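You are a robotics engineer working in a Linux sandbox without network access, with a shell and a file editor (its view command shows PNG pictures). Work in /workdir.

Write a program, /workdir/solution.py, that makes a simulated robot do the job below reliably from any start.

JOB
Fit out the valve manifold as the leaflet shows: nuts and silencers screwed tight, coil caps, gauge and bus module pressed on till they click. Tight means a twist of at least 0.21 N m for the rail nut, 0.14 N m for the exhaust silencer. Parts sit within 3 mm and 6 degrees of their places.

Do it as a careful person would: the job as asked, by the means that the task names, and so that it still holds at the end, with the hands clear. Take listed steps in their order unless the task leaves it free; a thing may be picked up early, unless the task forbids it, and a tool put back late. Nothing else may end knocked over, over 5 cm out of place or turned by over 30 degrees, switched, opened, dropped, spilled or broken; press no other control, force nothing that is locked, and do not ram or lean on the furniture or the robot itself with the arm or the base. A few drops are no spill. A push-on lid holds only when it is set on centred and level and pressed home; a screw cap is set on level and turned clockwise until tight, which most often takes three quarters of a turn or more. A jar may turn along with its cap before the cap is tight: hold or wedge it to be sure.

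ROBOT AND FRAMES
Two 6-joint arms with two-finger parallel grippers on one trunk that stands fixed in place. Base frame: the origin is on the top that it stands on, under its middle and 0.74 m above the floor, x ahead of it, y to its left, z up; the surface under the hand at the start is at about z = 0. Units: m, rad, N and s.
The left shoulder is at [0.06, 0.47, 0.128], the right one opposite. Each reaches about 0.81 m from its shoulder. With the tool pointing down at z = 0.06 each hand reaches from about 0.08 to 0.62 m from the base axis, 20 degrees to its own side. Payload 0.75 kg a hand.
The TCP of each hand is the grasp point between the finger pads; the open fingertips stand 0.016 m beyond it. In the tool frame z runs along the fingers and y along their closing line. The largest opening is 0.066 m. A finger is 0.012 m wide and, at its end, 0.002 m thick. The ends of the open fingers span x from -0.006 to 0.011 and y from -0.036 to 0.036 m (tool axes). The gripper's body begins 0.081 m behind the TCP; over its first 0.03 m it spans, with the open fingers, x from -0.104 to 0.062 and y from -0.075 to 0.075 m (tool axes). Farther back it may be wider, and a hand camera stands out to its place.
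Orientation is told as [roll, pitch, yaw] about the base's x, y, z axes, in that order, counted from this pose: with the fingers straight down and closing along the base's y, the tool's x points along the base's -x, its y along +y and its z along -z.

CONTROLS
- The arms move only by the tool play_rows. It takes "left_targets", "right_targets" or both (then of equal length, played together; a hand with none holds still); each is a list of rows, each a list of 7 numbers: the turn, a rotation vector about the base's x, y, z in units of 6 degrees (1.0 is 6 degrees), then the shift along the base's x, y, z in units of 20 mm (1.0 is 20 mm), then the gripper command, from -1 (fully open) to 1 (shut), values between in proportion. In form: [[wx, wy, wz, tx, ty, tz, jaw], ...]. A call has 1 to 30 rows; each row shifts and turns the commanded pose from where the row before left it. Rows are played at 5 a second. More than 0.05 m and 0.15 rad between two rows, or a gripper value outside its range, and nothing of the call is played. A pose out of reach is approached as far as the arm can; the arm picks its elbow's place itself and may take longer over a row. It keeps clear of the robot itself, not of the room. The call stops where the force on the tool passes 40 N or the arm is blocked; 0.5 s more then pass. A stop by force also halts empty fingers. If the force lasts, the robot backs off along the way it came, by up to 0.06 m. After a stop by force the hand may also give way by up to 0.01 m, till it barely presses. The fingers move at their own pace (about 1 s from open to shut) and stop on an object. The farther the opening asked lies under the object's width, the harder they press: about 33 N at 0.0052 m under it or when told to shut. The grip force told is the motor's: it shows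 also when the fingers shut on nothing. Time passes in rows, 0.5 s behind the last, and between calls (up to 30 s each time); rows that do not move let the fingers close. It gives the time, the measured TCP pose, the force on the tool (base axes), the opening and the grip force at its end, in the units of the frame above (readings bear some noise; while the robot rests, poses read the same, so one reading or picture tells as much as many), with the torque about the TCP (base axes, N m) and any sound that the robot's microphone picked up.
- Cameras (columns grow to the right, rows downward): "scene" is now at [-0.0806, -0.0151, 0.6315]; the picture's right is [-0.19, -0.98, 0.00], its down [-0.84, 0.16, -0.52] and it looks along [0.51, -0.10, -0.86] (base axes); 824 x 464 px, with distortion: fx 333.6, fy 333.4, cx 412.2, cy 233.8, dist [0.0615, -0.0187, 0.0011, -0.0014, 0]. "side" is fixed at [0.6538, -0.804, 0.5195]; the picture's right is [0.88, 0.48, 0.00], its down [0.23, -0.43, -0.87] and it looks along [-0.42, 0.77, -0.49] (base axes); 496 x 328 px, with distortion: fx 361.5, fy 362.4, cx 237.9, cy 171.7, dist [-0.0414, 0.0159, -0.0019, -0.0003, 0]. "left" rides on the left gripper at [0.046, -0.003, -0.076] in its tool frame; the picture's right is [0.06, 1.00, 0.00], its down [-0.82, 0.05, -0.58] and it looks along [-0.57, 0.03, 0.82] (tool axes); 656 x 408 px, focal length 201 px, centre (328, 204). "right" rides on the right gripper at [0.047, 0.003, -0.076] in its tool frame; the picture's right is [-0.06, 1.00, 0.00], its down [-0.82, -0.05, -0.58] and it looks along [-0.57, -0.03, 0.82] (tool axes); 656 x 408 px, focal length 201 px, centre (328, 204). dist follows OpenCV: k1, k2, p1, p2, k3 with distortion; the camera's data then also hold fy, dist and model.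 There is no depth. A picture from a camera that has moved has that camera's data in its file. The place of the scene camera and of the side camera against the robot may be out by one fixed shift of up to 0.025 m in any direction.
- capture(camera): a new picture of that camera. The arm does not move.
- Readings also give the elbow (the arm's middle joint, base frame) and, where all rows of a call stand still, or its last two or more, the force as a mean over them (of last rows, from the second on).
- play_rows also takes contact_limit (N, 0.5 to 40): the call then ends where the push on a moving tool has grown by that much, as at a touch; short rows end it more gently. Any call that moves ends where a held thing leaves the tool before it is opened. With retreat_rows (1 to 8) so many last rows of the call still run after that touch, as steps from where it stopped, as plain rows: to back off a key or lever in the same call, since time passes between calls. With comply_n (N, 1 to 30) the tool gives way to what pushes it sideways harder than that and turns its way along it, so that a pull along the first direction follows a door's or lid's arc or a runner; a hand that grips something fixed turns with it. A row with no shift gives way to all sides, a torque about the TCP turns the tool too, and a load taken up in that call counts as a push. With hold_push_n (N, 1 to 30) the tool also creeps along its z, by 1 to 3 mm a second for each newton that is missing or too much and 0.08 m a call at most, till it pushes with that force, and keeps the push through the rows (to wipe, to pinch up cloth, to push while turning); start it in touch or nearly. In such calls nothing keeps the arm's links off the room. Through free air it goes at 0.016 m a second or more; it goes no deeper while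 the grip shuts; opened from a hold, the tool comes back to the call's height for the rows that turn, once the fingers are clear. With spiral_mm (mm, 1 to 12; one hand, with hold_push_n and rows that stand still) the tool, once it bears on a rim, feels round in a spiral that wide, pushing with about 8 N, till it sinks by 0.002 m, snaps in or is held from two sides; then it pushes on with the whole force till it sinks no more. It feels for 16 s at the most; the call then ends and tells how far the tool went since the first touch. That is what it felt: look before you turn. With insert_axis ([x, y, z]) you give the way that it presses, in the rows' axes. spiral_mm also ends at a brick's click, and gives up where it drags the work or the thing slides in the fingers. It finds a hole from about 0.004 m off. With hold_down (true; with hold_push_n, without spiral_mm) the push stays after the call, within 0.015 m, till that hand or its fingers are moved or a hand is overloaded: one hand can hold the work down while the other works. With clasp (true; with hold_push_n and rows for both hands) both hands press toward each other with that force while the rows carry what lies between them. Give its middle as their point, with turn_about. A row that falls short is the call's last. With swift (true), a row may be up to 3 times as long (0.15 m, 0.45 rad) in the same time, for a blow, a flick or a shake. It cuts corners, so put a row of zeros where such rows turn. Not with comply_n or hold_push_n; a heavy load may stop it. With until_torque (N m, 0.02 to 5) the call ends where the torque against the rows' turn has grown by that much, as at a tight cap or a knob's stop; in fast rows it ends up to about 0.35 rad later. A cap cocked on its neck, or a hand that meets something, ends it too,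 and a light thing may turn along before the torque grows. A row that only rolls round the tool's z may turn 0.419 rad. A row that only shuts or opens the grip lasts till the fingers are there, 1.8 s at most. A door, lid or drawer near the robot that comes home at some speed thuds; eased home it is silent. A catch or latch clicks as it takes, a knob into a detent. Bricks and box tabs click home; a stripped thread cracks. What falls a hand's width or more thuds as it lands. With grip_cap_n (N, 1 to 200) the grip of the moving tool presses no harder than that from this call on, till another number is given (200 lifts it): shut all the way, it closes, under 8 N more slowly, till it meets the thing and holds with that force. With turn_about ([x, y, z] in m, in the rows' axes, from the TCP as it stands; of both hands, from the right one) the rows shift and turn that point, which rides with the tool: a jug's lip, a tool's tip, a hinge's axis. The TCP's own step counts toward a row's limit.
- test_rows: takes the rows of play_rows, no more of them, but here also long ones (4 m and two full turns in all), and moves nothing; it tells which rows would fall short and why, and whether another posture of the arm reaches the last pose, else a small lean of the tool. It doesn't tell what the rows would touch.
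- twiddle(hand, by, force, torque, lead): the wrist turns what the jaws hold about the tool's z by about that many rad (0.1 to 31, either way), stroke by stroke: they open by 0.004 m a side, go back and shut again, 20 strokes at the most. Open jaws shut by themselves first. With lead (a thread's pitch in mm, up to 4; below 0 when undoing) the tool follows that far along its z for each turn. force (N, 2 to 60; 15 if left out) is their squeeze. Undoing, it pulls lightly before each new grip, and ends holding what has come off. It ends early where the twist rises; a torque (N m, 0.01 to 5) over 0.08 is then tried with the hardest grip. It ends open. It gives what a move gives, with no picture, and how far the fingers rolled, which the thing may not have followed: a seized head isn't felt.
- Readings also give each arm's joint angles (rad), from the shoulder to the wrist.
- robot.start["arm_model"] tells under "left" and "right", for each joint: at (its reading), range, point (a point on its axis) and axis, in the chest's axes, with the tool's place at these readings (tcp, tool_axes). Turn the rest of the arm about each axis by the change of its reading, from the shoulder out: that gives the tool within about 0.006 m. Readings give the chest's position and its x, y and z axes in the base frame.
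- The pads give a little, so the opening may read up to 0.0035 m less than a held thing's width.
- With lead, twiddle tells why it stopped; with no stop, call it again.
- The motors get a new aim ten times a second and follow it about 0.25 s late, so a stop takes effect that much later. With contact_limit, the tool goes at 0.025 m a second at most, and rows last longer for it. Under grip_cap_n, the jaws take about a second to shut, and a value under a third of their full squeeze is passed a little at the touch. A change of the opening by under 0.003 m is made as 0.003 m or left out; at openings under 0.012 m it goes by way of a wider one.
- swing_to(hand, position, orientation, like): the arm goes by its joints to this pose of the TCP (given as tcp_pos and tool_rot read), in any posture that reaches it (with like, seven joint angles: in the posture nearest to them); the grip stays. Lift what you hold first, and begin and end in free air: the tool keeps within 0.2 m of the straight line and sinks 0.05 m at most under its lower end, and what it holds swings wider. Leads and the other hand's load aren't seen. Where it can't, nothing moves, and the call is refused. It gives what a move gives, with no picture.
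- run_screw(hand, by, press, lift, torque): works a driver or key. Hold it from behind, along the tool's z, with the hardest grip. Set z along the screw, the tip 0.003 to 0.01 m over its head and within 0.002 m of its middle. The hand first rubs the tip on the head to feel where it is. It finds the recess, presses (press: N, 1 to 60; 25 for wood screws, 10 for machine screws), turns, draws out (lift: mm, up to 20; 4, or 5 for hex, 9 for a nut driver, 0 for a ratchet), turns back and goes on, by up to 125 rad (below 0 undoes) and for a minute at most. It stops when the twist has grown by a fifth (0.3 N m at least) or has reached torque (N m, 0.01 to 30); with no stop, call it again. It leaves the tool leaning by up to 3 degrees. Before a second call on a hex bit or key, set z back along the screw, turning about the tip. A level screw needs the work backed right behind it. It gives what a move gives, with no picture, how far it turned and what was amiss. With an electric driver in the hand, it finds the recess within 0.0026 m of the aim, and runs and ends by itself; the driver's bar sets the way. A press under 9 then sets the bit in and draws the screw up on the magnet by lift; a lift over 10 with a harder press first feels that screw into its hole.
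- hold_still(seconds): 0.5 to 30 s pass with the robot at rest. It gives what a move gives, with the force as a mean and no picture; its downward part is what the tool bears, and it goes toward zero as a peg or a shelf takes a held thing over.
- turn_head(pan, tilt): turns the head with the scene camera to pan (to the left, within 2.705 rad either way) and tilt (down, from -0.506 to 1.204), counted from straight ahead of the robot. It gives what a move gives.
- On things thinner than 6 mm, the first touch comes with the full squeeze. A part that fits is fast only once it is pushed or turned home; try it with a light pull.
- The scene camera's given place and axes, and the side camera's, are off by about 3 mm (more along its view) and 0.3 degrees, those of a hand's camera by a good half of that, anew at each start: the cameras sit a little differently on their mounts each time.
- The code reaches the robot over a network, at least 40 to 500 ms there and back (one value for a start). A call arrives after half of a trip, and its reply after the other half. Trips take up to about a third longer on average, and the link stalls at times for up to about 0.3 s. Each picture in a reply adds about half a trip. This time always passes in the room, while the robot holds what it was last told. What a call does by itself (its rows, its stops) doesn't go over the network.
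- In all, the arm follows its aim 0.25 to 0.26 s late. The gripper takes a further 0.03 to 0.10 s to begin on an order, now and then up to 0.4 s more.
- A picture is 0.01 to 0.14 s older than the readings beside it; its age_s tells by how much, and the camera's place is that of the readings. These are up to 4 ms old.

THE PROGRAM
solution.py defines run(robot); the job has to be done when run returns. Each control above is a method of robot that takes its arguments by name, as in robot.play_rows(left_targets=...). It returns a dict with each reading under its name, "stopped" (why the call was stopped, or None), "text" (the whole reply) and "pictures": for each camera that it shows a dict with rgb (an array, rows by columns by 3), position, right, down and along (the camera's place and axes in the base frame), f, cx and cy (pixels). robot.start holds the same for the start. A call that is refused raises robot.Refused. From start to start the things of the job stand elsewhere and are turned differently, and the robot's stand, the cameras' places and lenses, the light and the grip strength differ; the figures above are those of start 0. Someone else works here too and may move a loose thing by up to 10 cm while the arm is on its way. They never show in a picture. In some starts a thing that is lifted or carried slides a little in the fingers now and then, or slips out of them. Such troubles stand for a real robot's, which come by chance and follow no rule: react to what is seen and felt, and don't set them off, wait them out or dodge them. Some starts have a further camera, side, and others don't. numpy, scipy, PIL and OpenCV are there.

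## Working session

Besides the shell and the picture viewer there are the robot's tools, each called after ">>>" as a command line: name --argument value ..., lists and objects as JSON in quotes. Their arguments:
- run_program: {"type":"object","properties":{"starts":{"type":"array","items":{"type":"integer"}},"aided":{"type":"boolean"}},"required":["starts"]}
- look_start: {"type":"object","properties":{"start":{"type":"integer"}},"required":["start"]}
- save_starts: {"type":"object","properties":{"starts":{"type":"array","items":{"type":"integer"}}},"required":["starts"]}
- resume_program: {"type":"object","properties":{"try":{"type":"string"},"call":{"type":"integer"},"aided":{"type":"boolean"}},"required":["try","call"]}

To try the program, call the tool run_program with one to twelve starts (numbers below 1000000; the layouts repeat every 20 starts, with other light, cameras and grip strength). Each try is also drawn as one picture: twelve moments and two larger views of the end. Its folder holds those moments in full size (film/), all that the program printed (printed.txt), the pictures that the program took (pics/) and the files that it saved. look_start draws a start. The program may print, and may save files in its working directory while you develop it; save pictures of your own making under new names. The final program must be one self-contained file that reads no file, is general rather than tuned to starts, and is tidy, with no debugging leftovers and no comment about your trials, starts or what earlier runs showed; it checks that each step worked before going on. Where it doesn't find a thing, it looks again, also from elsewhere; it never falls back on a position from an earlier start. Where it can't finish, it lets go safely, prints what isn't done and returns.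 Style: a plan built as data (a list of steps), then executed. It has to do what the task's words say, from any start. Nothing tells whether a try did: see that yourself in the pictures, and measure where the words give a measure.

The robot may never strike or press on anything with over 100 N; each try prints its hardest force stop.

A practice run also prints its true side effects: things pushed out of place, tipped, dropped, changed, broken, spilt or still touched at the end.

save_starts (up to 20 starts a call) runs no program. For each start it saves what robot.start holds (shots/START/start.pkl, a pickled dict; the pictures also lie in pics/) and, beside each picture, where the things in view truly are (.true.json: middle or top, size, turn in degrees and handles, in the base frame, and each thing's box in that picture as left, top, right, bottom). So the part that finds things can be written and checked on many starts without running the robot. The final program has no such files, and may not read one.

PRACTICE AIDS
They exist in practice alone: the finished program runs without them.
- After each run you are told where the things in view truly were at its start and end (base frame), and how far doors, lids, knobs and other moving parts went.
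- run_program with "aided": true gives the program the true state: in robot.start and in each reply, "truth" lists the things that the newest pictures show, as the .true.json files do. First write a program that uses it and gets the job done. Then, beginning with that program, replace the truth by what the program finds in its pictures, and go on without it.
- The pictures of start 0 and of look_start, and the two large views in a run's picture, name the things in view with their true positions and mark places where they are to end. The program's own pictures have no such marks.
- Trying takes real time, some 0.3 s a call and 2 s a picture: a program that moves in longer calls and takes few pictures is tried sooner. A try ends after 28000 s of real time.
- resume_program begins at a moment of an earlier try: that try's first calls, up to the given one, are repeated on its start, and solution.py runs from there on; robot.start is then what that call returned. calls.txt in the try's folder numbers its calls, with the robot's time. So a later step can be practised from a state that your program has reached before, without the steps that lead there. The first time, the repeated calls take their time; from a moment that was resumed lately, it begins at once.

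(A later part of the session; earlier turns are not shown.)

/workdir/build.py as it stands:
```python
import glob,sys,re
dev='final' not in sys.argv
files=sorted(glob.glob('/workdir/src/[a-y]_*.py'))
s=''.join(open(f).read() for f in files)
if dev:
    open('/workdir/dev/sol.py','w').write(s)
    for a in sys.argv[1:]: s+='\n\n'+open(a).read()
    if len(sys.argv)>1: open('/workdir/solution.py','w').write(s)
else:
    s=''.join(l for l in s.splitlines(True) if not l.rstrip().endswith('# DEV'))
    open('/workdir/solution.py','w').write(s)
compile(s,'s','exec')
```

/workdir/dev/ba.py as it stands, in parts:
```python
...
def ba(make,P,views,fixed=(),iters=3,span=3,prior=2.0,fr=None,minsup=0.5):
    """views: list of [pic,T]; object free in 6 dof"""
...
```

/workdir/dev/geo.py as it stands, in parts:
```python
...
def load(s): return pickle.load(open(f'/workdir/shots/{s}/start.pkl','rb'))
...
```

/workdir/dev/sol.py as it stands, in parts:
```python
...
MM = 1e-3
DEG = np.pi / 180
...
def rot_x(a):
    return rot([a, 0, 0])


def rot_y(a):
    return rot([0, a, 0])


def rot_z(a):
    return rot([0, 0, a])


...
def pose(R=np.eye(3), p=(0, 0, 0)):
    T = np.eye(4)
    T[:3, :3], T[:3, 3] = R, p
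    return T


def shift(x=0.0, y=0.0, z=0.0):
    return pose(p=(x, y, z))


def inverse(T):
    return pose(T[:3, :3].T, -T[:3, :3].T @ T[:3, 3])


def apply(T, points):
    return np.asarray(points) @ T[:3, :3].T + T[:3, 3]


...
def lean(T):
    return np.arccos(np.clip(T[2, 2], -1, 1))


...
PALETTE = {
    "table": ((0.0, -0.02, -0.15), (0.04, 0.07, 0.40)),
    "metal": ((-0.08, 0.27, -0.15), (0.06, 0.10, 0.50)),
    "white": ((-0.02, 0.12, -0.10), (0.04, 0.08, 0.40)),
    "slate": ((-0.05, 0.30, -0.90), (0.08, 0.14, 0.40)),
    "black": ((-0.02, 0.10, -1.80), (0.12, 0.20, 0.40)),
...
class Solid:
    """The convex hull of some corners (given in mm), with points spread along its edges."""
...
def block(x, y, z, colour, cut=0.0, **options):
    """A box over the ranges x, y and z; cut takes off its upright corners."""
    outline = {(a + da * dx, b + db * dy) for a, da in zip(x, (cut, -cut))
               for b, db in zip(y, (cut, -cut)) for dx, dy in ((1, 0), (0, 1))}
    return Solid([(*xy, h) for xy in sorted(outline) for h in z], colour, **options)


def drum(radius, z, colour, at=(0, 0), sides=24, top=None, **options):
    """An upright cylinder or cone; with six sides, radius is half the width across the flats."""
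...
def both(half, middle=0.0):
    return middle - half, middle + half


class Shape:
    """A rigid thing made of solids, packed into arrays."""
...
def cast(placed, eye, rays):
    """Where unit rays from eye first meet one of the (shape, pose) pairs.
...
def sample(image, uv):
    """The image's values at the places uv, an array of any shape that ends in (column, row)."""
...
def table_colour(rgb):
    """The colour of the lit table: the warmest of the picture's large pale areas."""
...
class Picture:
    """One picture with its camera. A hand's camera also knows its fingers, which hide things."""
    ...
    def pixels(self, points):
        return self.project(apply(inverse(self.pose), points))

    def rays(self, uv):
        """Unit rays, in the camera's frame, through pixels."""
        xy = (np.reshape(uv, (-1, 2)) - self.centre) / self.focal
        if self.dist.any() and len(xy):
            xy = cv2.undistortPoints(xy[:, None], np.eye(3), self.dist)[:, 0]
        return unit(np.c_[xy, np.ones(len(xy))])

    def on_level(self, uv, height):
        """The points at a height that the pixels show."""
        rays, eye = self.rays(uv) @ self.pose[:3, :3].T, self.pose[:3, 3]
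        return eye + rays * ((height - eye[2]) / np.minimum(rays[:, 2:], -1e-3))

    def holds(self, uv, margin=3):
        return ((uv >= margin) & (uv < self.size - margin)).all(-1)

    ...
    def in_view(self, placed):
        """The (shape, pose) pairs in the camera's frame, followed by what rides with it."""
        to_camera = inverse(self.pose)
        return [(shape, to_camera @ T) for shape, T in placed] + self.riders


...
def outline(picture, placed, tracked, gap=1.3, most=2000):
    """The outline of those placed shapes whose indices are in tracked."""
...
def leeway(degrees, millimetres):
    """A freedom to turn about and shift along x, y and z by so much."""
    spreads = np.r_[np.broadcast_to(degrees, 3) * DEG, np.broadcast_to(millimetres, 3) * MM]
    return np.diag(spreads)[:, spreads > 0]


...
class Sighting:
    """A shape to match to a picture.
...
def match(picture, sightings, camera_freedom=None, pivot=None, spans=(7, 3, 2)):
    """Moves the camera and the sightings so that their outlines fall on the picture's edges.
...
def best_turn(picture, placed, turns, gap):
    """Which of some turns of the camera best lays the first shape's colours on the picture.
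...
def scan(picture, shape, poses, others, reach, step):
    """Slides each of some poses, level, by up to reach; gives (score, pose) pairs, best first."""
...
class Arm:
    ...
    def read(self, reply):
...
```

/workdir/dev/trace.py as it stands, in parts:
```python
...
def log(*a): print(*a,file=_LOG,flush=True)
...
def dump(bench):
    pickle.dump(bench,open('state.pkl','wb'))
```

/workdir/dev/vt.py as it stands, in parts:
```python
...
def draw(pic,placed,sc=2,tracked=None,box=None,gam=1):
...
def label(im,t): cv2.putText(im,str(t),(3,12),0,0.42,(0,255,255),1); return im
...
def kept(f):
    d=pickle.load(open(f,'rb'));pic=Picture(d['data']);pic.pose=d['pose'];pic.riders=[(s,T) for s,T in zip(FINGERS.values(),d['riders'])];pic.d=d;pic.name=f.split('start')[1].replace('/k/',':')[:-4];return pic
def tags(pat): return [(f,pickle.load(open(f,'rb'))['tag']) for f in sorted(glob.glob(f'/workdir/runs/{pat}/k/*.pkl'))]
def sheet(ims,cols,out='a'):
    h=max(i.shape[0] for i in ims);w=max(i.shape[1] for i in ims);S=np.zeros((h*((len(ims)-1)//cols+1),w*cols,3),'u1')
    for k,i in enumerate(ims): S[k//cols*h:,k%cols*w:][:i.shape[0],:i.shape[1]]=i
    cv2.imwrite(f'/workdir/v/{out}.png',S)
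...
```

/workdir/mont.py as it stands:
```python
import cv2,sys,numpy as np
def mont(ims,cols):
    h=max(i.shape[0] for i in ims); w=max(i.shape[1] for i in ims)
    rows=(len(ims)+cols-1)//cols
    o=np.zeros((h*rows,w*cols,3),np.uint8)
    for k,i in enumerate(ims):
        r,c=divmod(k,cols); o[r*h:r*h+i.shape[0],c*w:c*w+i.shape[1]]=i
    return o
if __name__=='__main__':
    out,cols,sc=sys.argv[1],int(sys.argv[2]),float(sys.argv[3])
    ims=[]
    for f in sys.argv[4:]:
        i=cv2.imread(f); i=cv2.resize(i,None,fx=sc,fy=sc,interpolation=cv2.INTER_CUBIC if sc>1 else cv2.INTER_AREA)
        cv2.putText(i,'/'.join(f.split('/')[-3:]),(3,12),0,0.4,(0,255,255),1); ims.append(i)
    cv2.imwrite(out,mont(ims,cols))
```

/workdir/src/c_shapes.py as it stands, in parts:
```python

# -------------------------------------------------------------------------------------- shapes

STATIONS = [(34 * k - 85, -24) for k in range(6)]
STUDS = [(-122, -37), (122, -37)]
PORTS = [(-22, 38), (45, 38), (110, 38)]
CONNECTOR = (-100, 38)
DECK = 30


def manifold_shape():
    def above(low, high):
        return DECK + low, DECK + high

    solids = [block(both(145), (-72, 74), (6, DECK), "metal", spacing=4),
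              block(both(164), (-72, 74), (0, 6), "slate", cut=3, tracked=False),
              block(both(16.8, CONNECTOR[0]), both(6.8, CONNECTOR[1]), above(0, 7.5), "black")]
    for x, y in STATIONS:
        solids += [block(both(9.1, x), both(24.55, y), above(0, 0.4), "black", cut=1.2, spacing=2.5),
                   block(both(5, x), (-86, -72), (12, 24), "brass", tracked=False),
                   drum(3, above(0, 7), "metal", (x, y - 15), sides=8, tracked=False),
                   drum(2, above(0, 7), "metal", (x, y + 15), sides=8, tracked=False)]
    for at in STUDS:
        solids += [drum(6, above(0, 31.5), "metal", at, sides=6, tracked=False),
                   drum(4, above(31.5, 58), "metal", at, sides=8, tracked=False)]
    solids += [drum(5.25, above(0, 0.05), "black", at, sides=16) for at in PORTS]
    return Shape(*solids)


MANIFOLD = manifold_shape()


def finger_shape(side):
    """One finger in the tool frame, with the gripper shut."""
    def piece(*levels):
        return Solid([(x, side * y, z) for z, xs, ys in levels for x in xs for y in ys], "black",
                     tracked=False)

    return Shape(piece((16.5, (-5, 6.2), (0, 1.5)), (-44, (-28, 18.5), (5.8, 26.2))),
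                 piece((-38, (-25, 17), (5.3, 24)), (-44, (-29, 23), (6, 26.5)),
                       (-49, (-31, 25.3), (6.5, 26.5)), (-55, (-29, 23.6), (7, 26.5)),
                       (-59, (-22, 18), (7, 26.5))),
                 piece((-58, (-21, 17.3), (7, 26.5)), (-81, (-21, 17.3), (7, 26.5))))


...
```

View /workdir/v/a.png

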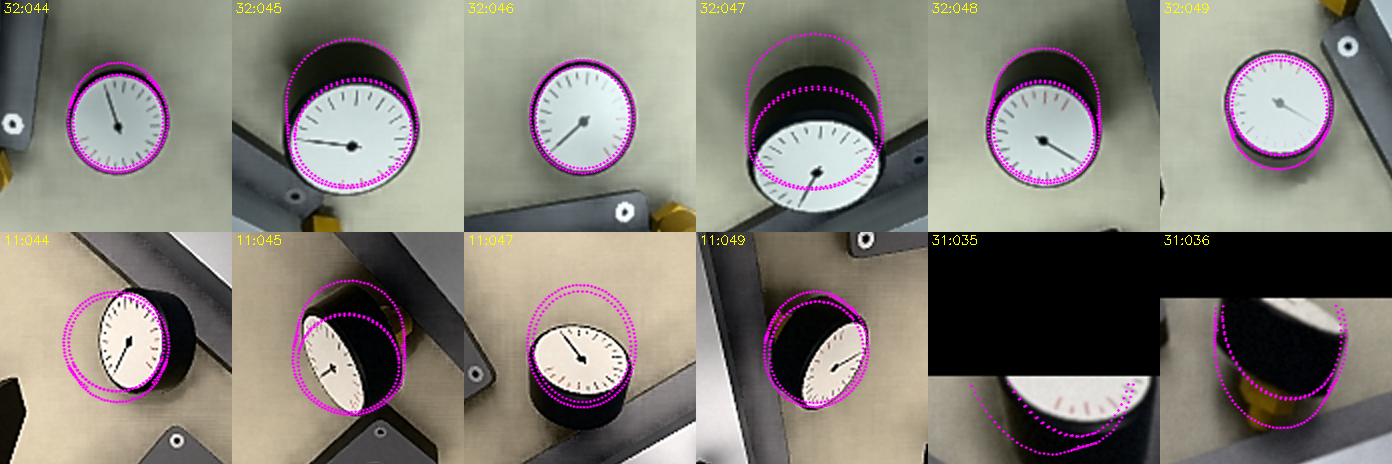

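View /workdir/v/b.png

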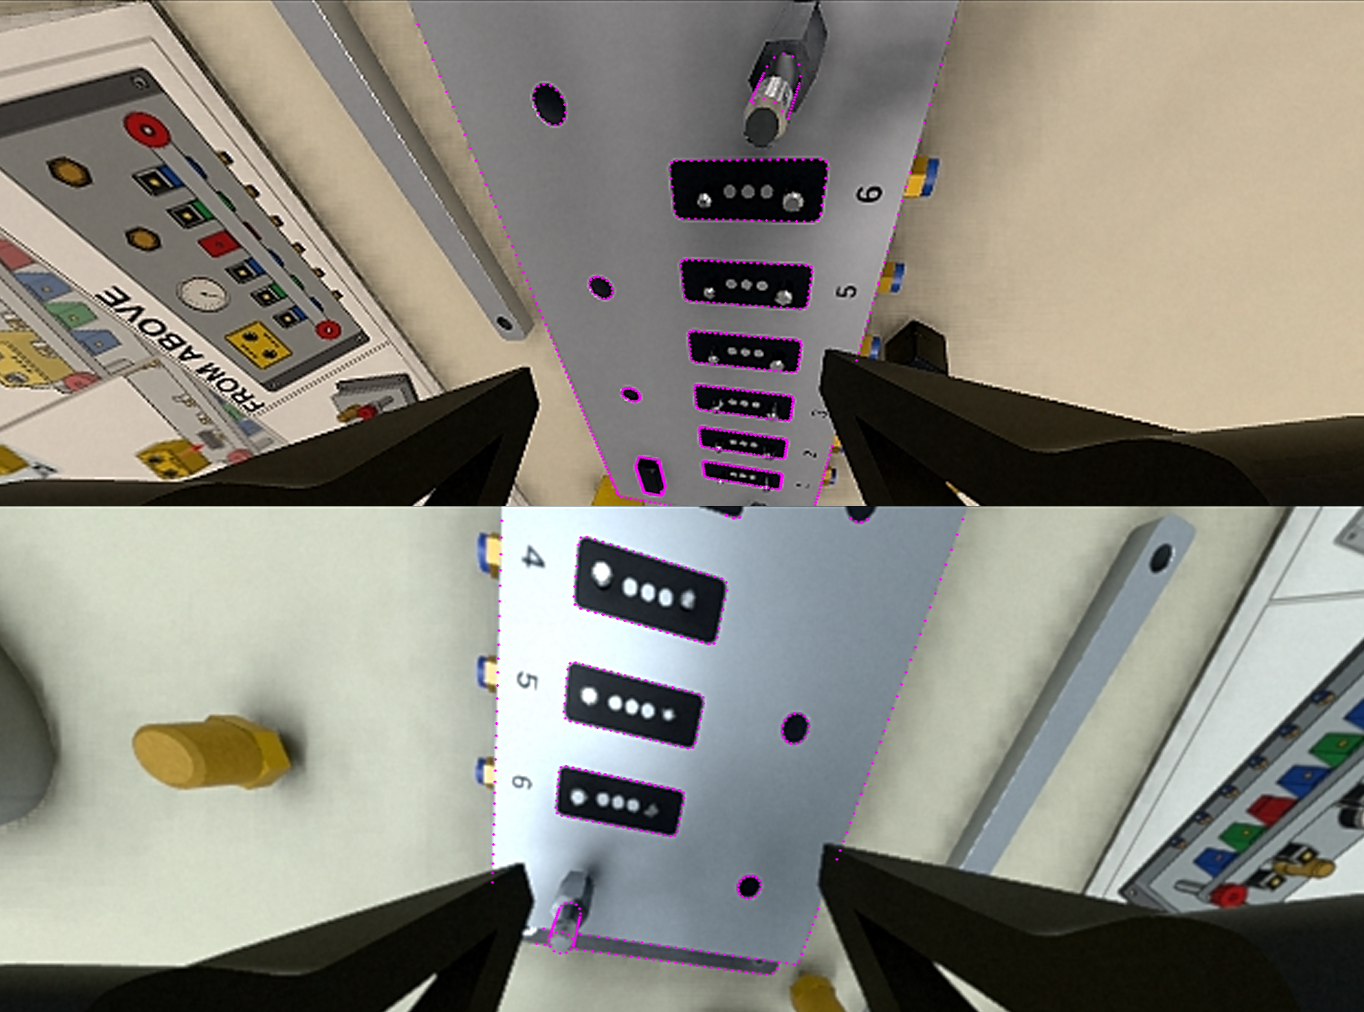

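```bash
cd /workdir/dev && cat > t13.py <<'E'
from ba import *
def gauge(r,h0,top,dr,af,h1,sr): return Shape(drum(sr,(0,h1),'brass',sides=12),drum(af,(h1,h0),'brass',sides=12),drum(r,(h0,top-.5),'black'),drum(dr,(top-.5,top),'white'))
V=[];P=dict(r=20,h0=19,top=37.5,dr=18.3,af=7.5,h1=10,sr=4.2);S=gauge(**P)
for n in range(44,50): V.append([kept(f'../runs/008_start32/k/{n:03d}.pkl'),shift(.2462,-.1988)])
hub=np.array([.34024,-.2882,.027]);pics=[kept(f'../runs/008_start11/k/{n:03d}.pkl') for n in range(44,50)]
poses=[pose(rot_z(a*DEG)@rot_y(t*DEG),hub)@shift(z=-.0378) for a in range(-130,-30,6) for t in(35,42,49,56)]
T=max(poses,key=lambda T:sum(best_turn(p,[(S,T)],np.eye(3,dtype='f4')[None],1.5)[0] for p in pics))
V+=[[p,T] for p in pics];M=pics[0].d['manifold']
for n in (35,36): pic=kept(f'../runs/007_start31/k/{n:03d}.pkl');V.append([pic,pic.d['manifold']@inverse(M)@T])
ba(gauge,P,V,('top',),iters=6,fr=leeway(2,(1,1,.2)),minsup=.2);S=gauge(**P);ims=[]
for pic,Tp in V:
    print('%.0f/%.1f'%(lean(Tp)/DEG,apply(Tp,S.corners)[:,2].min()*1e3),end=' ')
    u=pic.pixels(apply(Tp,S.middle)).astype(int);ims.append(label(draw(pic,[(S,Tp)],2,box=(u[0]-58,u[1]-58,u[0]+58,u[1]+58)),pic.name))
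sheet(ims,6)
ims=[]
C=[(.342,-.097),(.337,-.007),(.285,-.044),(.279,-.003),(.347,-.003),(.291,.091),(.349,.046),(.335,-.011),(.346,-.110),(.327,.108),(.296,-.001),(.341,-.092),(.287,.009),(.279,.005),(.34,.002),(.34,-.109),(.233,.043),(.293,-.061),(.349,.006),(.24,-.007)]
for s in range(20):
    pic=Picture(pickle.load(open(f'../shots/{s}/start.pkl','rb'))['pictures']['scene'])
    X,Y=np.meshgrid(np.arange(.36,-.40,-.0032),np.arange(.70,-.70,-.0032),indexing='ij')
    im=sample(pic.rgb,pic.pixels(np.stack([X+C[s][0],Y+C[s][1],0*X],-1)))[:,:,::-1].astype('u1').copy();ims.append(label(im,s))
sheet(ims,4,'b')
E
python t13.py | grep -v '^it [0-4]'
```

```text
it 5 used 14 mad 0.173 max step 0.18
r=20.59(0.02), h0=19.82(0.07), dr=18.62(0.03), af=10.10(0.43), h1=12.19(0.80), sr=4.53(0.20)
7/-0.2 0/1.0 2/1.1 1/1.0 1/0.7 11/-0.1 50/-0.2 51/-0.9 51/0.6 50/-0.6 50/-0.2 50/-0.6 50/-1.1 50/-1.7 
```

View /workdir/v/a.png

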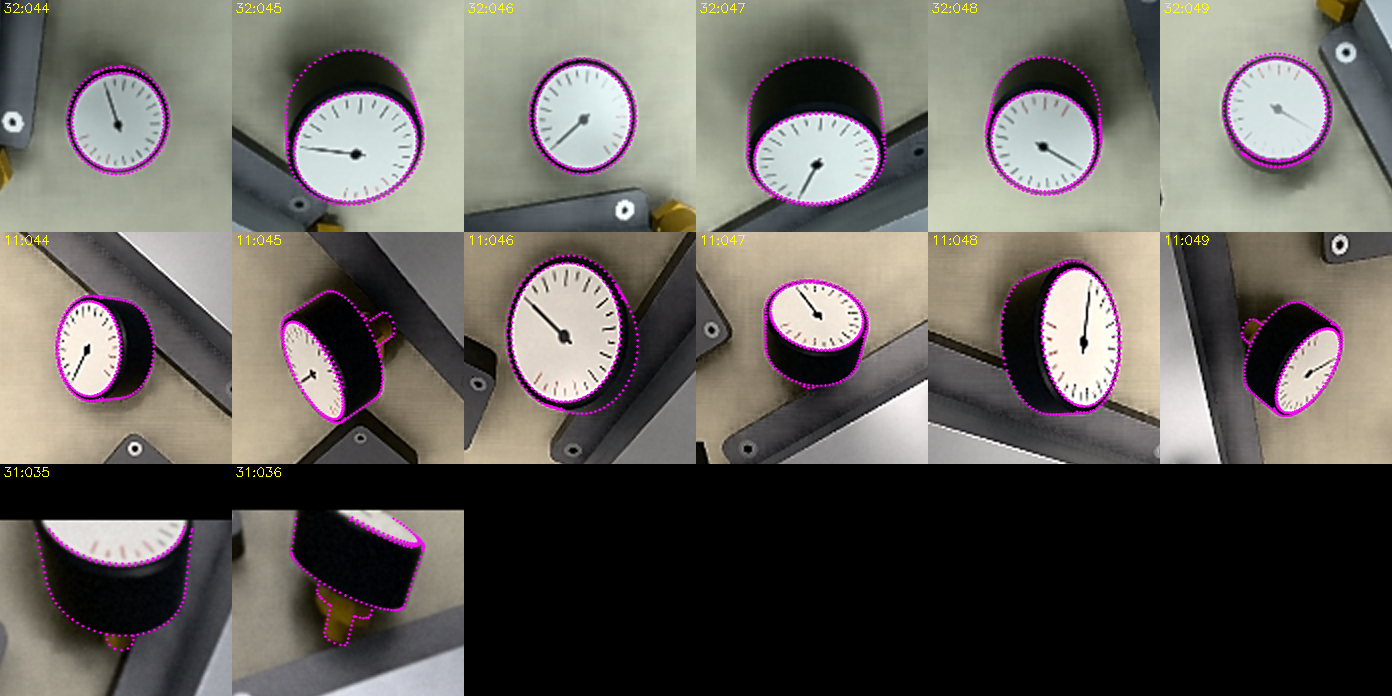

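View /workdir/v/b.png

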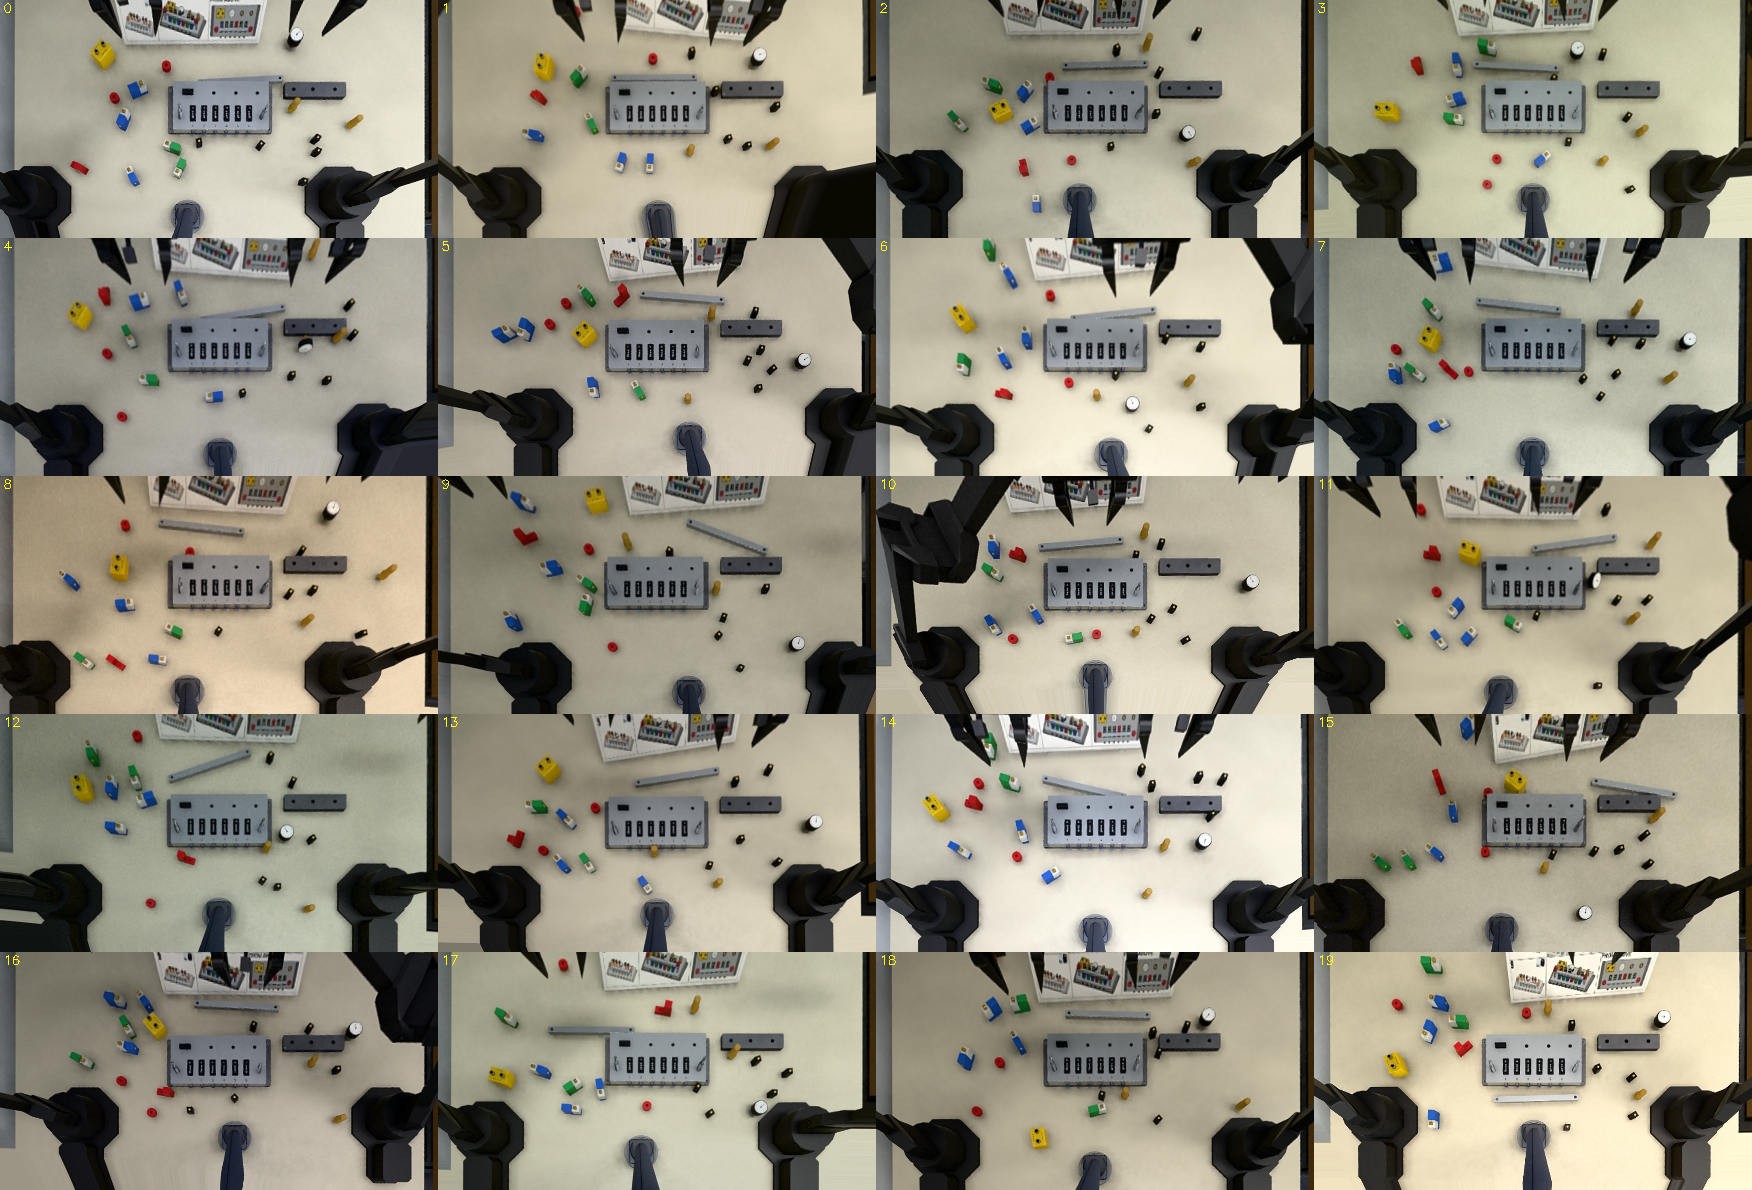

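```bash
cd /workdir/dev && python - <<'E'
from vt import *
f=[f for f,t in tags('008_start11') if t=='scene'][0];pic=kept(f);print(f,pic.d['manifold'][:3,3])
a=draw(pic,None,3,box=(220,10,450,185))
X,Y=np.meshgrid(np.arange(.25,-.275,-.001),np.arange(.1,-.7,-.001),indexing='ij')
b=(255*(sample(pic.rgb,pic.pixels(np.stack([X,Y,0*X],-1)))[:,:,::-1]/255)**.6).astype('u1').copy()
for r in (.05,.1,.15): cv2.circle(b,(570,190),int(r*1000),(0,255,255),1)
cv2.circle(b,(100,250),50,(0,255,255),1)
cv2.imwrite('../v/a.png',np.hstack([a,b[:525]]))
E
```

```text
/workdir/runs/008_start11/k/011.pkl [ 0.34 -0.1  -0.  ]
```

View /workdir/v/a.png

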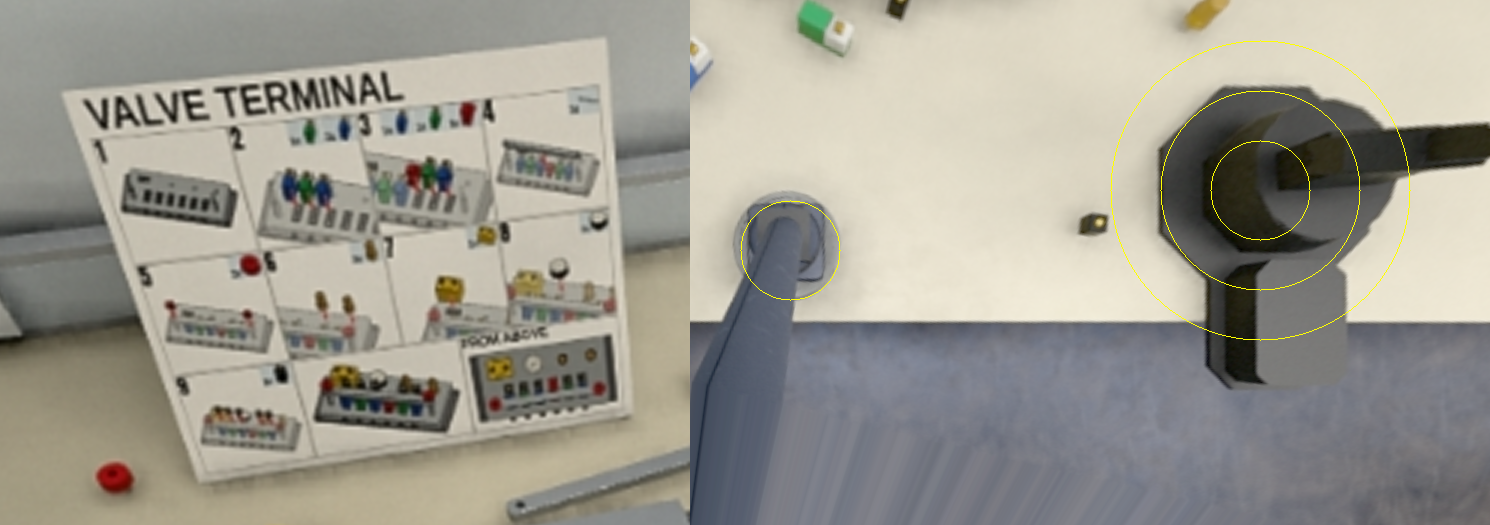

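```bash
cd /workdir/dev && python - <<'E'
from ba import *
from scipy.optimize import least_squares
np.set_printoptions(precision=1)
pic=kept('../runs/008_start11/k/011.pkl');c=lambda *p:(np.array(p)+.5)/3-.5+[220,10]
uv=c((199,482),(633,415),(606,38),(62,92))
def T(x): return pose(rot_z(x[2]-90*DEG),(x[0],x[1],0))@pose(rot_x(x[3]))
def pts(x): return apply(T(x),[[-x[4],0,0],[x[4],0,0],[x[4],x[5],0],[-x[4],x[5],0]])
r=least_squares(lambda x:(pic.pixels(pts(x))-uv).ravel(),[.57,0,0,1.2,.2,.3]);print(r.x*[1e3,1e3,1/DEG,1/DEG,1e3,1e3],r.fun)
L=T(r.x);q=Picture(pic.data);q.pose=inverse(L)@pic.pose
print(q.on_level(c((479,424),(618,402),(612,333),(470,351),(314,420),(447,432),(461,388),(333,372)),0)[:,:2].T*1e3)
def rack(x0,x1,y0,y1,h,a,b,c,hy,r): return Shape(block((x0,x1),(y0,y1),(0,h),'slate',cut=2,spacing=3),*[drum(r,(h,h+.05),'black',(x,hy),sides=12) for x in(a,b,c)])
V=[[p,p.d['manifold']@shift(z=0.002)] for p in [kept(f) for f,t in tags('00[78]*') if t in('rack','gauge')]]
P=dict(x0=200,x1=380,y0=40,y1=80,h=16,a=230,b=290,c=350,hy=60,r=5.3)
ba(rack,P,V,(),iters=8,span=6,fr=leeway(.05,.3),minsup=.05)
sheet([draw(p,[(rack(**P),T)],1,box=(100,0,560,240)) for p,T in V[::6][:6]],3)
E
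```

```text
[554.4 -30.   -1.1  60.  211.2 302. ] [ 0.   0.   0.  -0.  -0.   0.1 -0.  -0. ]
[[ 57.  196.9 196.5  59.9 -94.5  25.   45.7 -67. ]
 [ 14.7  14.9  79.3  81.9  41.   11.9  50.4  80.5]]
it 0 used 28 mad 0.858 max step 1.14
it 1 used 28 mad 0.607 max step 1.35
it 2 used 28 mad 0.494 max step 1.12
it 3 used 28 mad 0.441 max step 0.64
it 4 used 28 mad 0.360 max step 0.65
it 5 used 28 mad 0.201 max step 0.64
it 6 used 28 mad 0.132 max step 0.94
it 7 used 28 mad 0.116 max step 0.72
x0=200.29(0.07), x1=386.08(0.15), y0=38.56(0.06), y1=84.34(0.07), h=13.59(0.06), a=227.29(0.07), b=287.19(0.07), c=355.03(0.09), hy=61.48(0.07), r=5.84(0.02)
```

View /workdir/v/a.png

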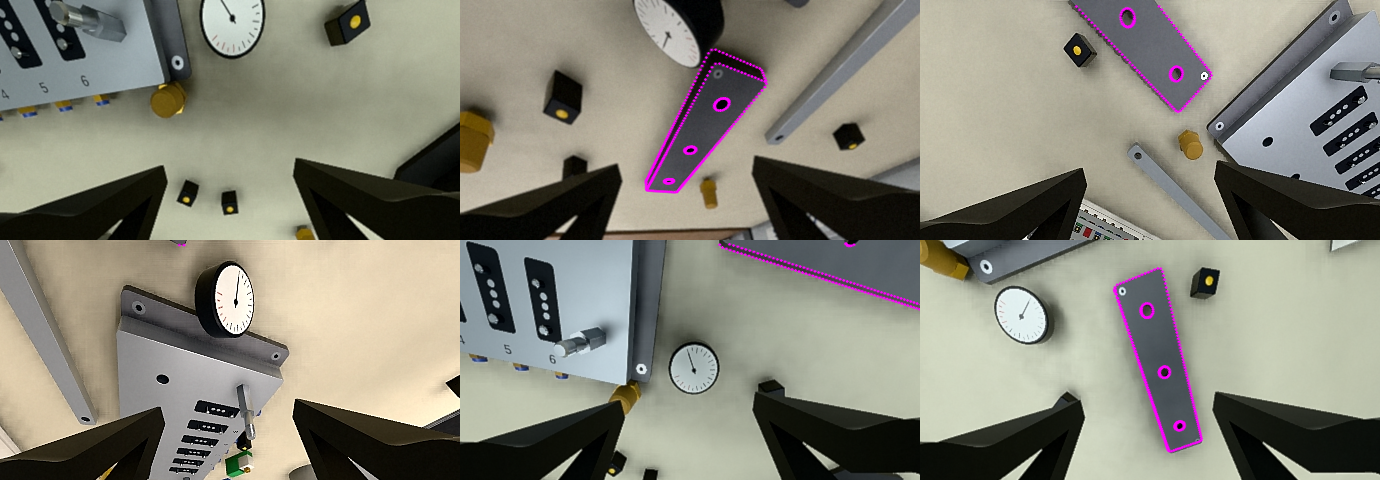

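```bash
cd /workdir && python - <<'E'
s=open('src/c_shapes.py').read()
i=s.index('def finger_shape')
head='''

# -------------------------------------------------------------------------------------- shapes

# The manifold's frame: x runs from station 1 to station 6, y to the back, z up from the table.
STATIONS = [(34 * k - 85, -24) for k in range(6)]
STUDS = [(-122, -37), (122, -37)]
PORTS = [(-22, 38), (45, 38), (110, 38)]
CONNECTOR = (-100, 38)
RACK_HOLES = [(227.3, 61.5), (287.2, 61.5), (355, 61.5)]
DECK, RACK_TOP = 28, 14


def manifold_shape():
    def above(low, high):
        return DECK + low, DECK + high

    solids = [block(both(145), (-72, 74), (8, DECK), "metal", spacing=4),
              block(both(163.3), (-72, 74), (0, 8), "slate", cut=3, tracked=False),
              block(both(16.8, CONNECTOR[0]), both(6.8, CONNECTOR[1]), above(0, 7.7), "black")]
    for x, y in STATIONS:
        solids += [block(both(9.2, x), both(24.65, y), above(0, 0.4), "black", cut=1.2, spacing=2.5),
                   block(both(2.5, x), both(15, y), above(0, 5), "metal", tracked=False),
                   block(both(6, x), (-83, -72), (12, 24), "brass", tracked=False)]
    for at in STUDS:
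        solids += [drum(6, above(0, 31.5), "metal", at, sides=6, tracked=False),
                   drum(4, above(31.5, 60), "metal", at, sides=8, tracked=False)]
    solids += [drum(5.3, above(0, 0.05), "black", at, sides=16) for at in PORTS]
    return Shape(*solids)


def leaflet_shape():
    """The leaflet on its stand, with its two darkest pictures; the origin is mid lower edge."""
    def slab(outline, colour, depths):
        corners = np.array([(*xy, depth) for xy in outline for depth in depths])
        return Solid(corners @ rot_x(60 * DEG).T, colour, spacing=6)

    return Shape(slab(itertools.product(both(211), (0, 302)), "white", (-3, 0)),
                 slab(itertools.product((58, 197), (15, 81)), "slate", (0, 0.2)),
                 slab([(-94, 41), (25, 12), (46, 50), (-70, 74)], "slate", (0, 0.2)),
                 Solid([(x, *yz) for x in both(205) for yz in ((6, 0), (153, 255), (200, 0))],
                       "white", tracked=False))


MANIFOLD, LEAFLET = manifold_shape(), leaflet_shape()
RACK = Shape(block((200.3, 386), (38.5, 84.4), (0, RACK_TOP), "slate", cut=2, spacing=3),
             *(drum(5.8, (RACK_TOP, RACK_TOP + 0.05), "black", at, sides=12) for at in RACK_HOLES))
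TRUNK = Shape(drum(56, (0, 60), "slate", sides=12), drum(42, (60, 480), "slate", sides=12),
              *(solid for y in (-470, 470) for solid in (
                  drum(104, (0, 24), "black", (60, y), sides=8),
                  drum(68, (24, 160), "black", (60, y), sides=8),
                  block((-145, 0), both(54, y), (0, 50), "black"))))


'''
tail='''

def hand_points():
    """Points all over the gripper, the side of the jaw that each moves with, and its margin."""
    points = []
    for z in (16.5, 11, 5, -2, -10, -20, -32, -44, -60):
        share = min((16.5 - z) / 60.5, 1)
        xs = np.linspace(-4.5 - 25 * share, 6 + 15 * share, 3 + int(3.9 * share))
        points += [(x, side * y, z, side, 4 * share) for x in xs for side in (-1, 1)
                   for y in (5.8 * share, 1.8 + 23 * share)]
    points += [(x, y, -81, 0, 10) for x in np.linspace(-104, 62, 8) for y in np.linspace(-75, 75, 7)]
    points += [(x, y, z, 0, 10) for z in (-115, -160) for x in (-104, -20, 70) for y in (-75, 0, 75)]
    points = np.array(points, float)
    return points[:, :3] * MM, np.outer(points[:, 3], [0, 0.5, 0]), points[:, 4] * MM


HAND_POINTS, HAND_SIDES, HAND_MARGINS = hand_points()


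@dataclass(eq=False)
class Kind:
    """A kind of part; its frame stands on the middle of its underside.

    folds is how often a full turn about z brings it onto itself, and 24 stands for round.
    grips lists where the pads may go, as (place, closing axis, width, dislike), in mm.
    falls lists the turns about x and y, in degrees, in which it can lie when it isn't upright.
    """
    name: str
    count: int
    colour: str
    shape: Shape
    folds: int
    grips: list
    falls: tuple

    @cached_property
    def rests(self):
        """Its poses on a level top, upright first, each with the shape's middle over the origin."""
        turns = [rot_x(a * DEG) @ rot_y(b * DEG) for a, b in ((0, 0), *self.falls)]
        return [pose(R, [*-(R @ self.shape.middle)[:2], -(self.shape.corners @ R[2]).min()])
                for R in turns]

    def twins(self, T):
        return np.array([T @ pose(rot_z(2 * np.pi * k / self.folds)) for k in range(self.folds)])


ROUND = 24
ANY_FACE = ((0, 90), (0, -90), (90, 0), (-90, 0), (0, 180))


def valve_kind(colour, count):
    shape = Shape(block(both(10), (-26, 4), (0, 33.8), colour),
                  block(both(10), (4, 26), (0, 8.8), colour),
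                  block(both(10), (4, 25.9), (8.8, 29.9), "white"),
                  block(both(4.2), both(4.2, 15), (29.9, 38), "brass"))
    grips = [((0, 0, 21), "x", 20, 0), ((0, -13, 21), "x", 20, 0.3), ((0, 13, 20), "x", 20, 0.4),
             ((0, 0, 19), "y", 52, 0.8)]
    return Kind(f"{colour} valve", count, colour, shape, 1, grips, ANY_FACE)


BLUE_VALVE, GREEN_VALVE = valve_kind("blue", 3), valve_kind("green", 2)
PLATE = Kind("blanking plate", 1, "red",
             Shape(block(both(10), both(26), (0, 8.8), "red"),
                   block(both(9.9), (-24, -2.5), (8.8, 34), "red"),
                   drum(2.4, (8.8, 8.85), "black", (0, 12), sides=8)),
             1, [((0, -11, 21), "x", 20, 0), ((0, -13, 23), "y", 21.5, 0.8)], ANY_FACE)
RAIL = Kind("clamp rail", 1, "metal",
            Shape(block(both(134), both(9), (0, 11.8), "metal", spacing=3),
                  *(drum(4.6, (11.8, 11.85), "black", (x, 0), sides=12) for x in both(122))),
            2, [((x, 0, 10.5), "y", 18, abs(x) / 50) for x in (0, -25, 25, -50, 50)], ((90, 0),))
NUT = Kind("rail nut", 2, "red",
           Shape(drum(13.7, (0, 16), "red"), drum(4, (16, 16.05), "black", sides=12)),
           ROUND, [((0, 0, 11.5), "any", 28, 0)], ((0, 90),))
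SILENCER = Kind("exhaust silencer", 2, "brass",
                Shape(drum(4.5, (0, 9), "brass", sides=12),
                      drum(11.7, (9, 21), "brass", sides=12, tracked=False),
                      drum(10.6, (21, 45), "brass", top=9.57), drum(9.55, (45, 47), "brass", top=8)),
                ROUND, [((0, 0, 31), "any", 20.5, 0)], ((0, 92),))
BUS_MODULE = Kind("bus module", 1, "yellow",
                  Shape(block(both(27.05), both(20.2), (0, 36.1), "yellow", cut=1.5),
                        *(solid for x in both(14.55) for solid in (
                            drum(6.2, (36.1, 44.4), "yellow", (x, 0), sides=12, tracked=False),
                            drum(6.2, (44.4, 44.45), "metal", (x, 0), sides=12),
                            drum(4.1, (44.4, 44.55), "black", (x, 0), sides=12)))),
                  2, [((0, 0, 21), "y", 40, 0), ((0, 0, 21), "x", 54, 0.4)], ANY_FACE[::2])
GAUGE = Kind("gauge", 1, "black",
             Shape(drum(4.5, (0, 10), "brass", sides=12, tracked=False),
                   drum(9.5, (10, 19.8), "brass", sides=12, tracked=False),
                   drum(20.5, (19.8, 37), "black"), drum(18.55, (37, 37.5), "white")),
             ROUND, [((0, 0, 28), "any", 41, 0)], ((0, 51), (0, 90), (0, 180)))
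CAP = Kind("coil cap", 5, "black",
           Shape(block(both(9), both(9), (0, 24.6), "black"),
                 drum(2.9, (24.6, 25.1), "yellow", sides=12)),
           4, [((0, 0, 13), "x", 18, 0), ((0, 0, 13), "y", 18, 0)], ((0, 90), (0, 180)))
KINDS = [BUS_MODULE, BLUE_VALVE, GREEN_VALVE, PLATE, NUT, SILENCER, GAUGE, CAP, RAIL]
'''
open('src/c_shapes.py','w').write(head+s[i:]+tail)
E
python build.py; cd dev; cat >> vt.py <<'E'
KIND={k.name:k for k in KINDS}
def tpose(t): return pose(rot_z(t['yaw']*DEG),np.array(t['centre'])*[1,1,0])
E
cat > pal.py <<'E'
from vt import *
D={c:[] for c in PALETTE};names=list(PALETTE)
def harvest(pic,M,truth,extra=[]):
    placed=[(MANIFOLD,M),(RACK,M),(TRUNK,np.eye(4))];ok=[True,True,False]
    for k,T in [(KIND[t['name']],tpose(t)) for t in truth]+extra:
        good=False
        if pic.holds(pic.pixels(T[:3,3]),20) and apply(inverse(pic.pose),T[:3,3])[2]>.05:
            sc,T=scan(pic,k.shape,[T],placed[:2],.012,.0015)[0]
            sg=Sighting(k.shape,T,leeway((0,0,2),(2,2,0)));match(pic,[sg,Sighting(MANIFOLD,M,trust=0)],spans=(2,));T=sg.pose;good=sg.support>.5
        placed.append((k.shape,T));ok.append(good)
    for k in range(len(placed)):
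        if not ok[k]: continue
        a=outline(pic,placed,[k],2.0,300)
        if len(a.uv)<5: continue
        for side,sg in enumerate((-1,1)):
            uv=a.uv+sg*2.0*a.normal;cs=[cast(pic.in_view(placed),np.zeros(3),pic.rays(a.uv+sg*g*a.normal))[1] for g in(.7,3.3)]
            t=sample(pic.tones,uv);m=(cs[0]==a.sides[:,side])&(cs[1]==cs[0])
            for c in np.unique(cs[0][m]): x=t[m&(cs[0]==c)];D[names[c]]+=list(x[::len(x)//12+1])
for run in sorted(glob.glob('../runs/00[78]*')):
    T=tags(run.split('/')[-1]);truth=pickle.load(open([f for f,t in T if t=='scene'][0],'rb'))['truth']
    for f,t in T:
        pic=kept(f);ex=[]
        if t in('bus','gauge') and '008' in f:
            k=BUS_MODULE if t=='bus' else GAUGE;c=pic.on_level(np.array([328,130]),.025)[0]*[1,1,0]
            ex=[(k,scan(pic,k.shape,[pose(rot_z(a*DEG),c) for a in range(0,360//k.folds,10)],[],.03,.002)[0][1])]
        harvest(pic,pic.d['manifold']@shift(z=.002),truth,ex)
C=[(.342,-.097),(.337,-.007),(.285,-.044),(.279,-.003),(.347,-.003),(.291,.091),(.349,.046),(.335,-.011),(.346,-.110),(.327,.108),(.296,-.001),(.341,-.092),(.287,.009),(.279,.005),(.34,.002),(.34,-.109),(.233,.043),(.293,-.061),(.349,.006),(.24,-.007)]
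for s in range(20):
    pic=Picture(pickle.load(open(f'../shots/{s}/start.pkl','rb'))['pictures']['scene']);M=pose(rot_z(-90*DEG),(*C[s],0));match(pic,[Sighting(MANIFOLD,M)],leeway(.3,6),spans=(4,2))
    tr=json.load(open(f'../shots/{s}/pics/000_scene.true.json'));harvest(pic,M,tr if isinstance(tr,list) else tr['things'])
pickle.dump(D,open('pal.pkl','wb'))
im=np.full((500,1300,3),255,'u1');col=dict(table=(120,190,210),metal=(200,150,120),white=(255,0,255),slate=(110,110,110),black=(0,0,0),red=(0,0,255),blue=(255,0,0),green=(0,160,0),brass=(0,100,170),yellow=(0,220,220))
for c,v in D.items():
    v=np.array(v);print(c,len(v),*[np.percentile(v[:,j],[3,16,50,84,97]) for j in range(3)])
    for t in v[::len(v)//1200+1]:
        cv2.circle(im,(int(350+t[1]*180),int(280-t[0]*130)),1,col[c],-1);cv2.circle(im,(int(1000+np.clip(t[1],-.7,.7)*400),int(100-t[2]*150)),1,col[c],-1)
cv2.imwrite('../v/a.png',im)
E
python pal.py
```

```text
table 35196 [-0.13 -0.01  0.    0.02  0.07] [-0.14 -0.03 -0.01  0.02  0.08] [-0.99 -0.39 -0.12  0.07  0.21]
metal 7948 [-0.13 -0.07 -0.06 -0.03 -0.  ] [-0.05  0.04  0.13  0.15  0.17] [-1.17 -0.56 -0.21  0.05  0.31]
white 8878 [-0.1  -0.04 -0.03 -0.02  0.  ] [-0.06  0.01  0.06  0.1   0.15] [-0.7  -0.4  -0.16  0.07  0.22]
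slate 5572 [-0.2  -0.07 -0.04 -0.01  0.05] [-0.27 -0.02  0.13  0.16  0.23] [-1.84 -1.33 -0.71 -0.46 -0.2 ]
black 19526 [-0.21 -0.11 -0.02  0.07  1.73] [-0.39 -0.21  0.    0.15  0.22] [-2.36 -2.06 -1.58 -1.07 -0.42]
red 6494 [0.19 0.66 1.21 1.58 1.81] [-0.41 -0.26 -0.05  0.12  0.22] [-1.44 -1.19 -0.92 -0.69 -0.43]
blue 6014 [-1.   -0.82 -0.54 -0.21 -0.06] [0.23 0.45 0.67 0.75 0.8 ] [-1.29 -1.05 -0.78 -0.52 -0.3 ]
green 4203 [-1.43 -1.17 -0.84 -0.41 -0.15] [-1.04 -0.78 -0.53 -0.35 -0.18] [-1.67 -1.41 -1.02 -0.67 -0.43]
brass 10791 [0.01 0.09 0.17 0.2  0.23] [-1.5  -1.07 -0.67 -0.33 -0.02] [-1.18 -0.84 -0.63 -0.4  -0.13]
yellow 3377 [-0.03  0.07  0.12  0.14  0.15] [-1.63 -1.21 -0.8  -0.53 -0.23] [-1.06 -0.3  -0.14 -0.03  0.11]
```

View /workdir/v/a.png

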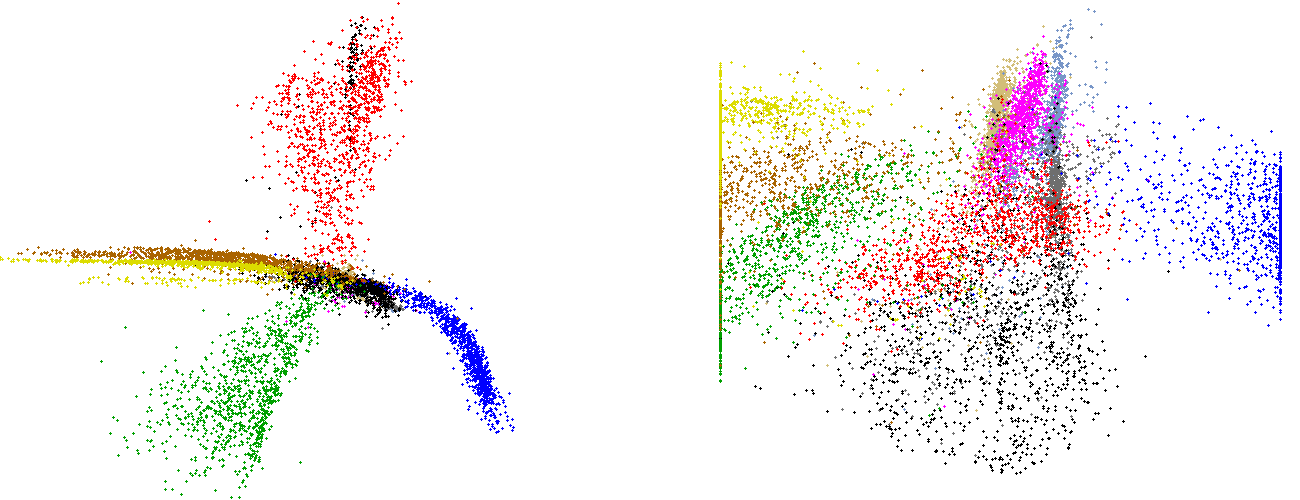

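```bash
cd /workdir/dev && python - <<'E'
from vt import *
for run in sorted(glob.glob('../runs/008*')):
    X={}
    for f,t in tags(run.split('/')[-1]):
        d=pickle.load(open(f,'rb'));c=table_colour(d['data']['rgb'].astype('f4'))
        k='s' if t=='scene' else 'l' if (inverse(d['tool'])@d['pose'])[0,0]>0 else 'r'
        X.setdefault(k,[]).append([np.log(c[0]/c[1]),np.log(c[2]/c[1]),c[1]/100])
    for k,v in X.items(): print(run[-7:],k,*np.percentile(v,[0,10,50,90,100],axis=0).T)
E
```

```text
start11 r [0.08 0.08 0.08 0.08 0.24] [-0.24 -0.16 -0.16 -0.15 -0.15] [1.42 1.69 1.88 2.1  2.13]
start11 l [0.07 0.07 0.07 0.07 0.08] [-0.18 -0.18 -0.16 -0.16 -0.15] [1.33 1.37 1.49 1.56 1.64]
start11 s [0.05 0.05 0.05 0.05 0.05] [-0.15 -0.15 -0.15 -0.15 -0.15] [1.92 1.92 1.92 1.92 1.92]
start25 r [-0.03 -0.03 -0.03 -0.02  0.12] [-0.15 -0.1  -0.09 -0.09 -0.09] [1.42 1.63 1.92 2.11 2.15]
start25 l [0.04 0.04 0.04 0.04 0.05] [-0.16 -0.16 -0.15 -0.13 -0.13] [1.31 1.44 1.6  1.78 1.94]
start25 s [0.02 0.02 0.02 0.02 0.02] [-0.1 -0.1 -0.1 -0.1 -0.1] [2. 2. 2. 2. 2.]
start32 r [-0.03 -0.03 -0.03 -0.03  0.15] [-0.23 -0.12 -0.11 -0.11 -0.11] [1.35 1.87 2.02 2.14 2.25]
start32 l [0.04 0.04 0.04 0.04 0.04] [-0.15 -0.15 -0.14 -0.13 -0.13] [1.53 1.68 1.95 2.22 2.27]
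start32 s [0.22 0.22 0.22 0.22 0.22] [-0.29 -0.29 -0.29 -0.29 -0.29] [1.39 1.39 1.39 1.39 1.39]
```

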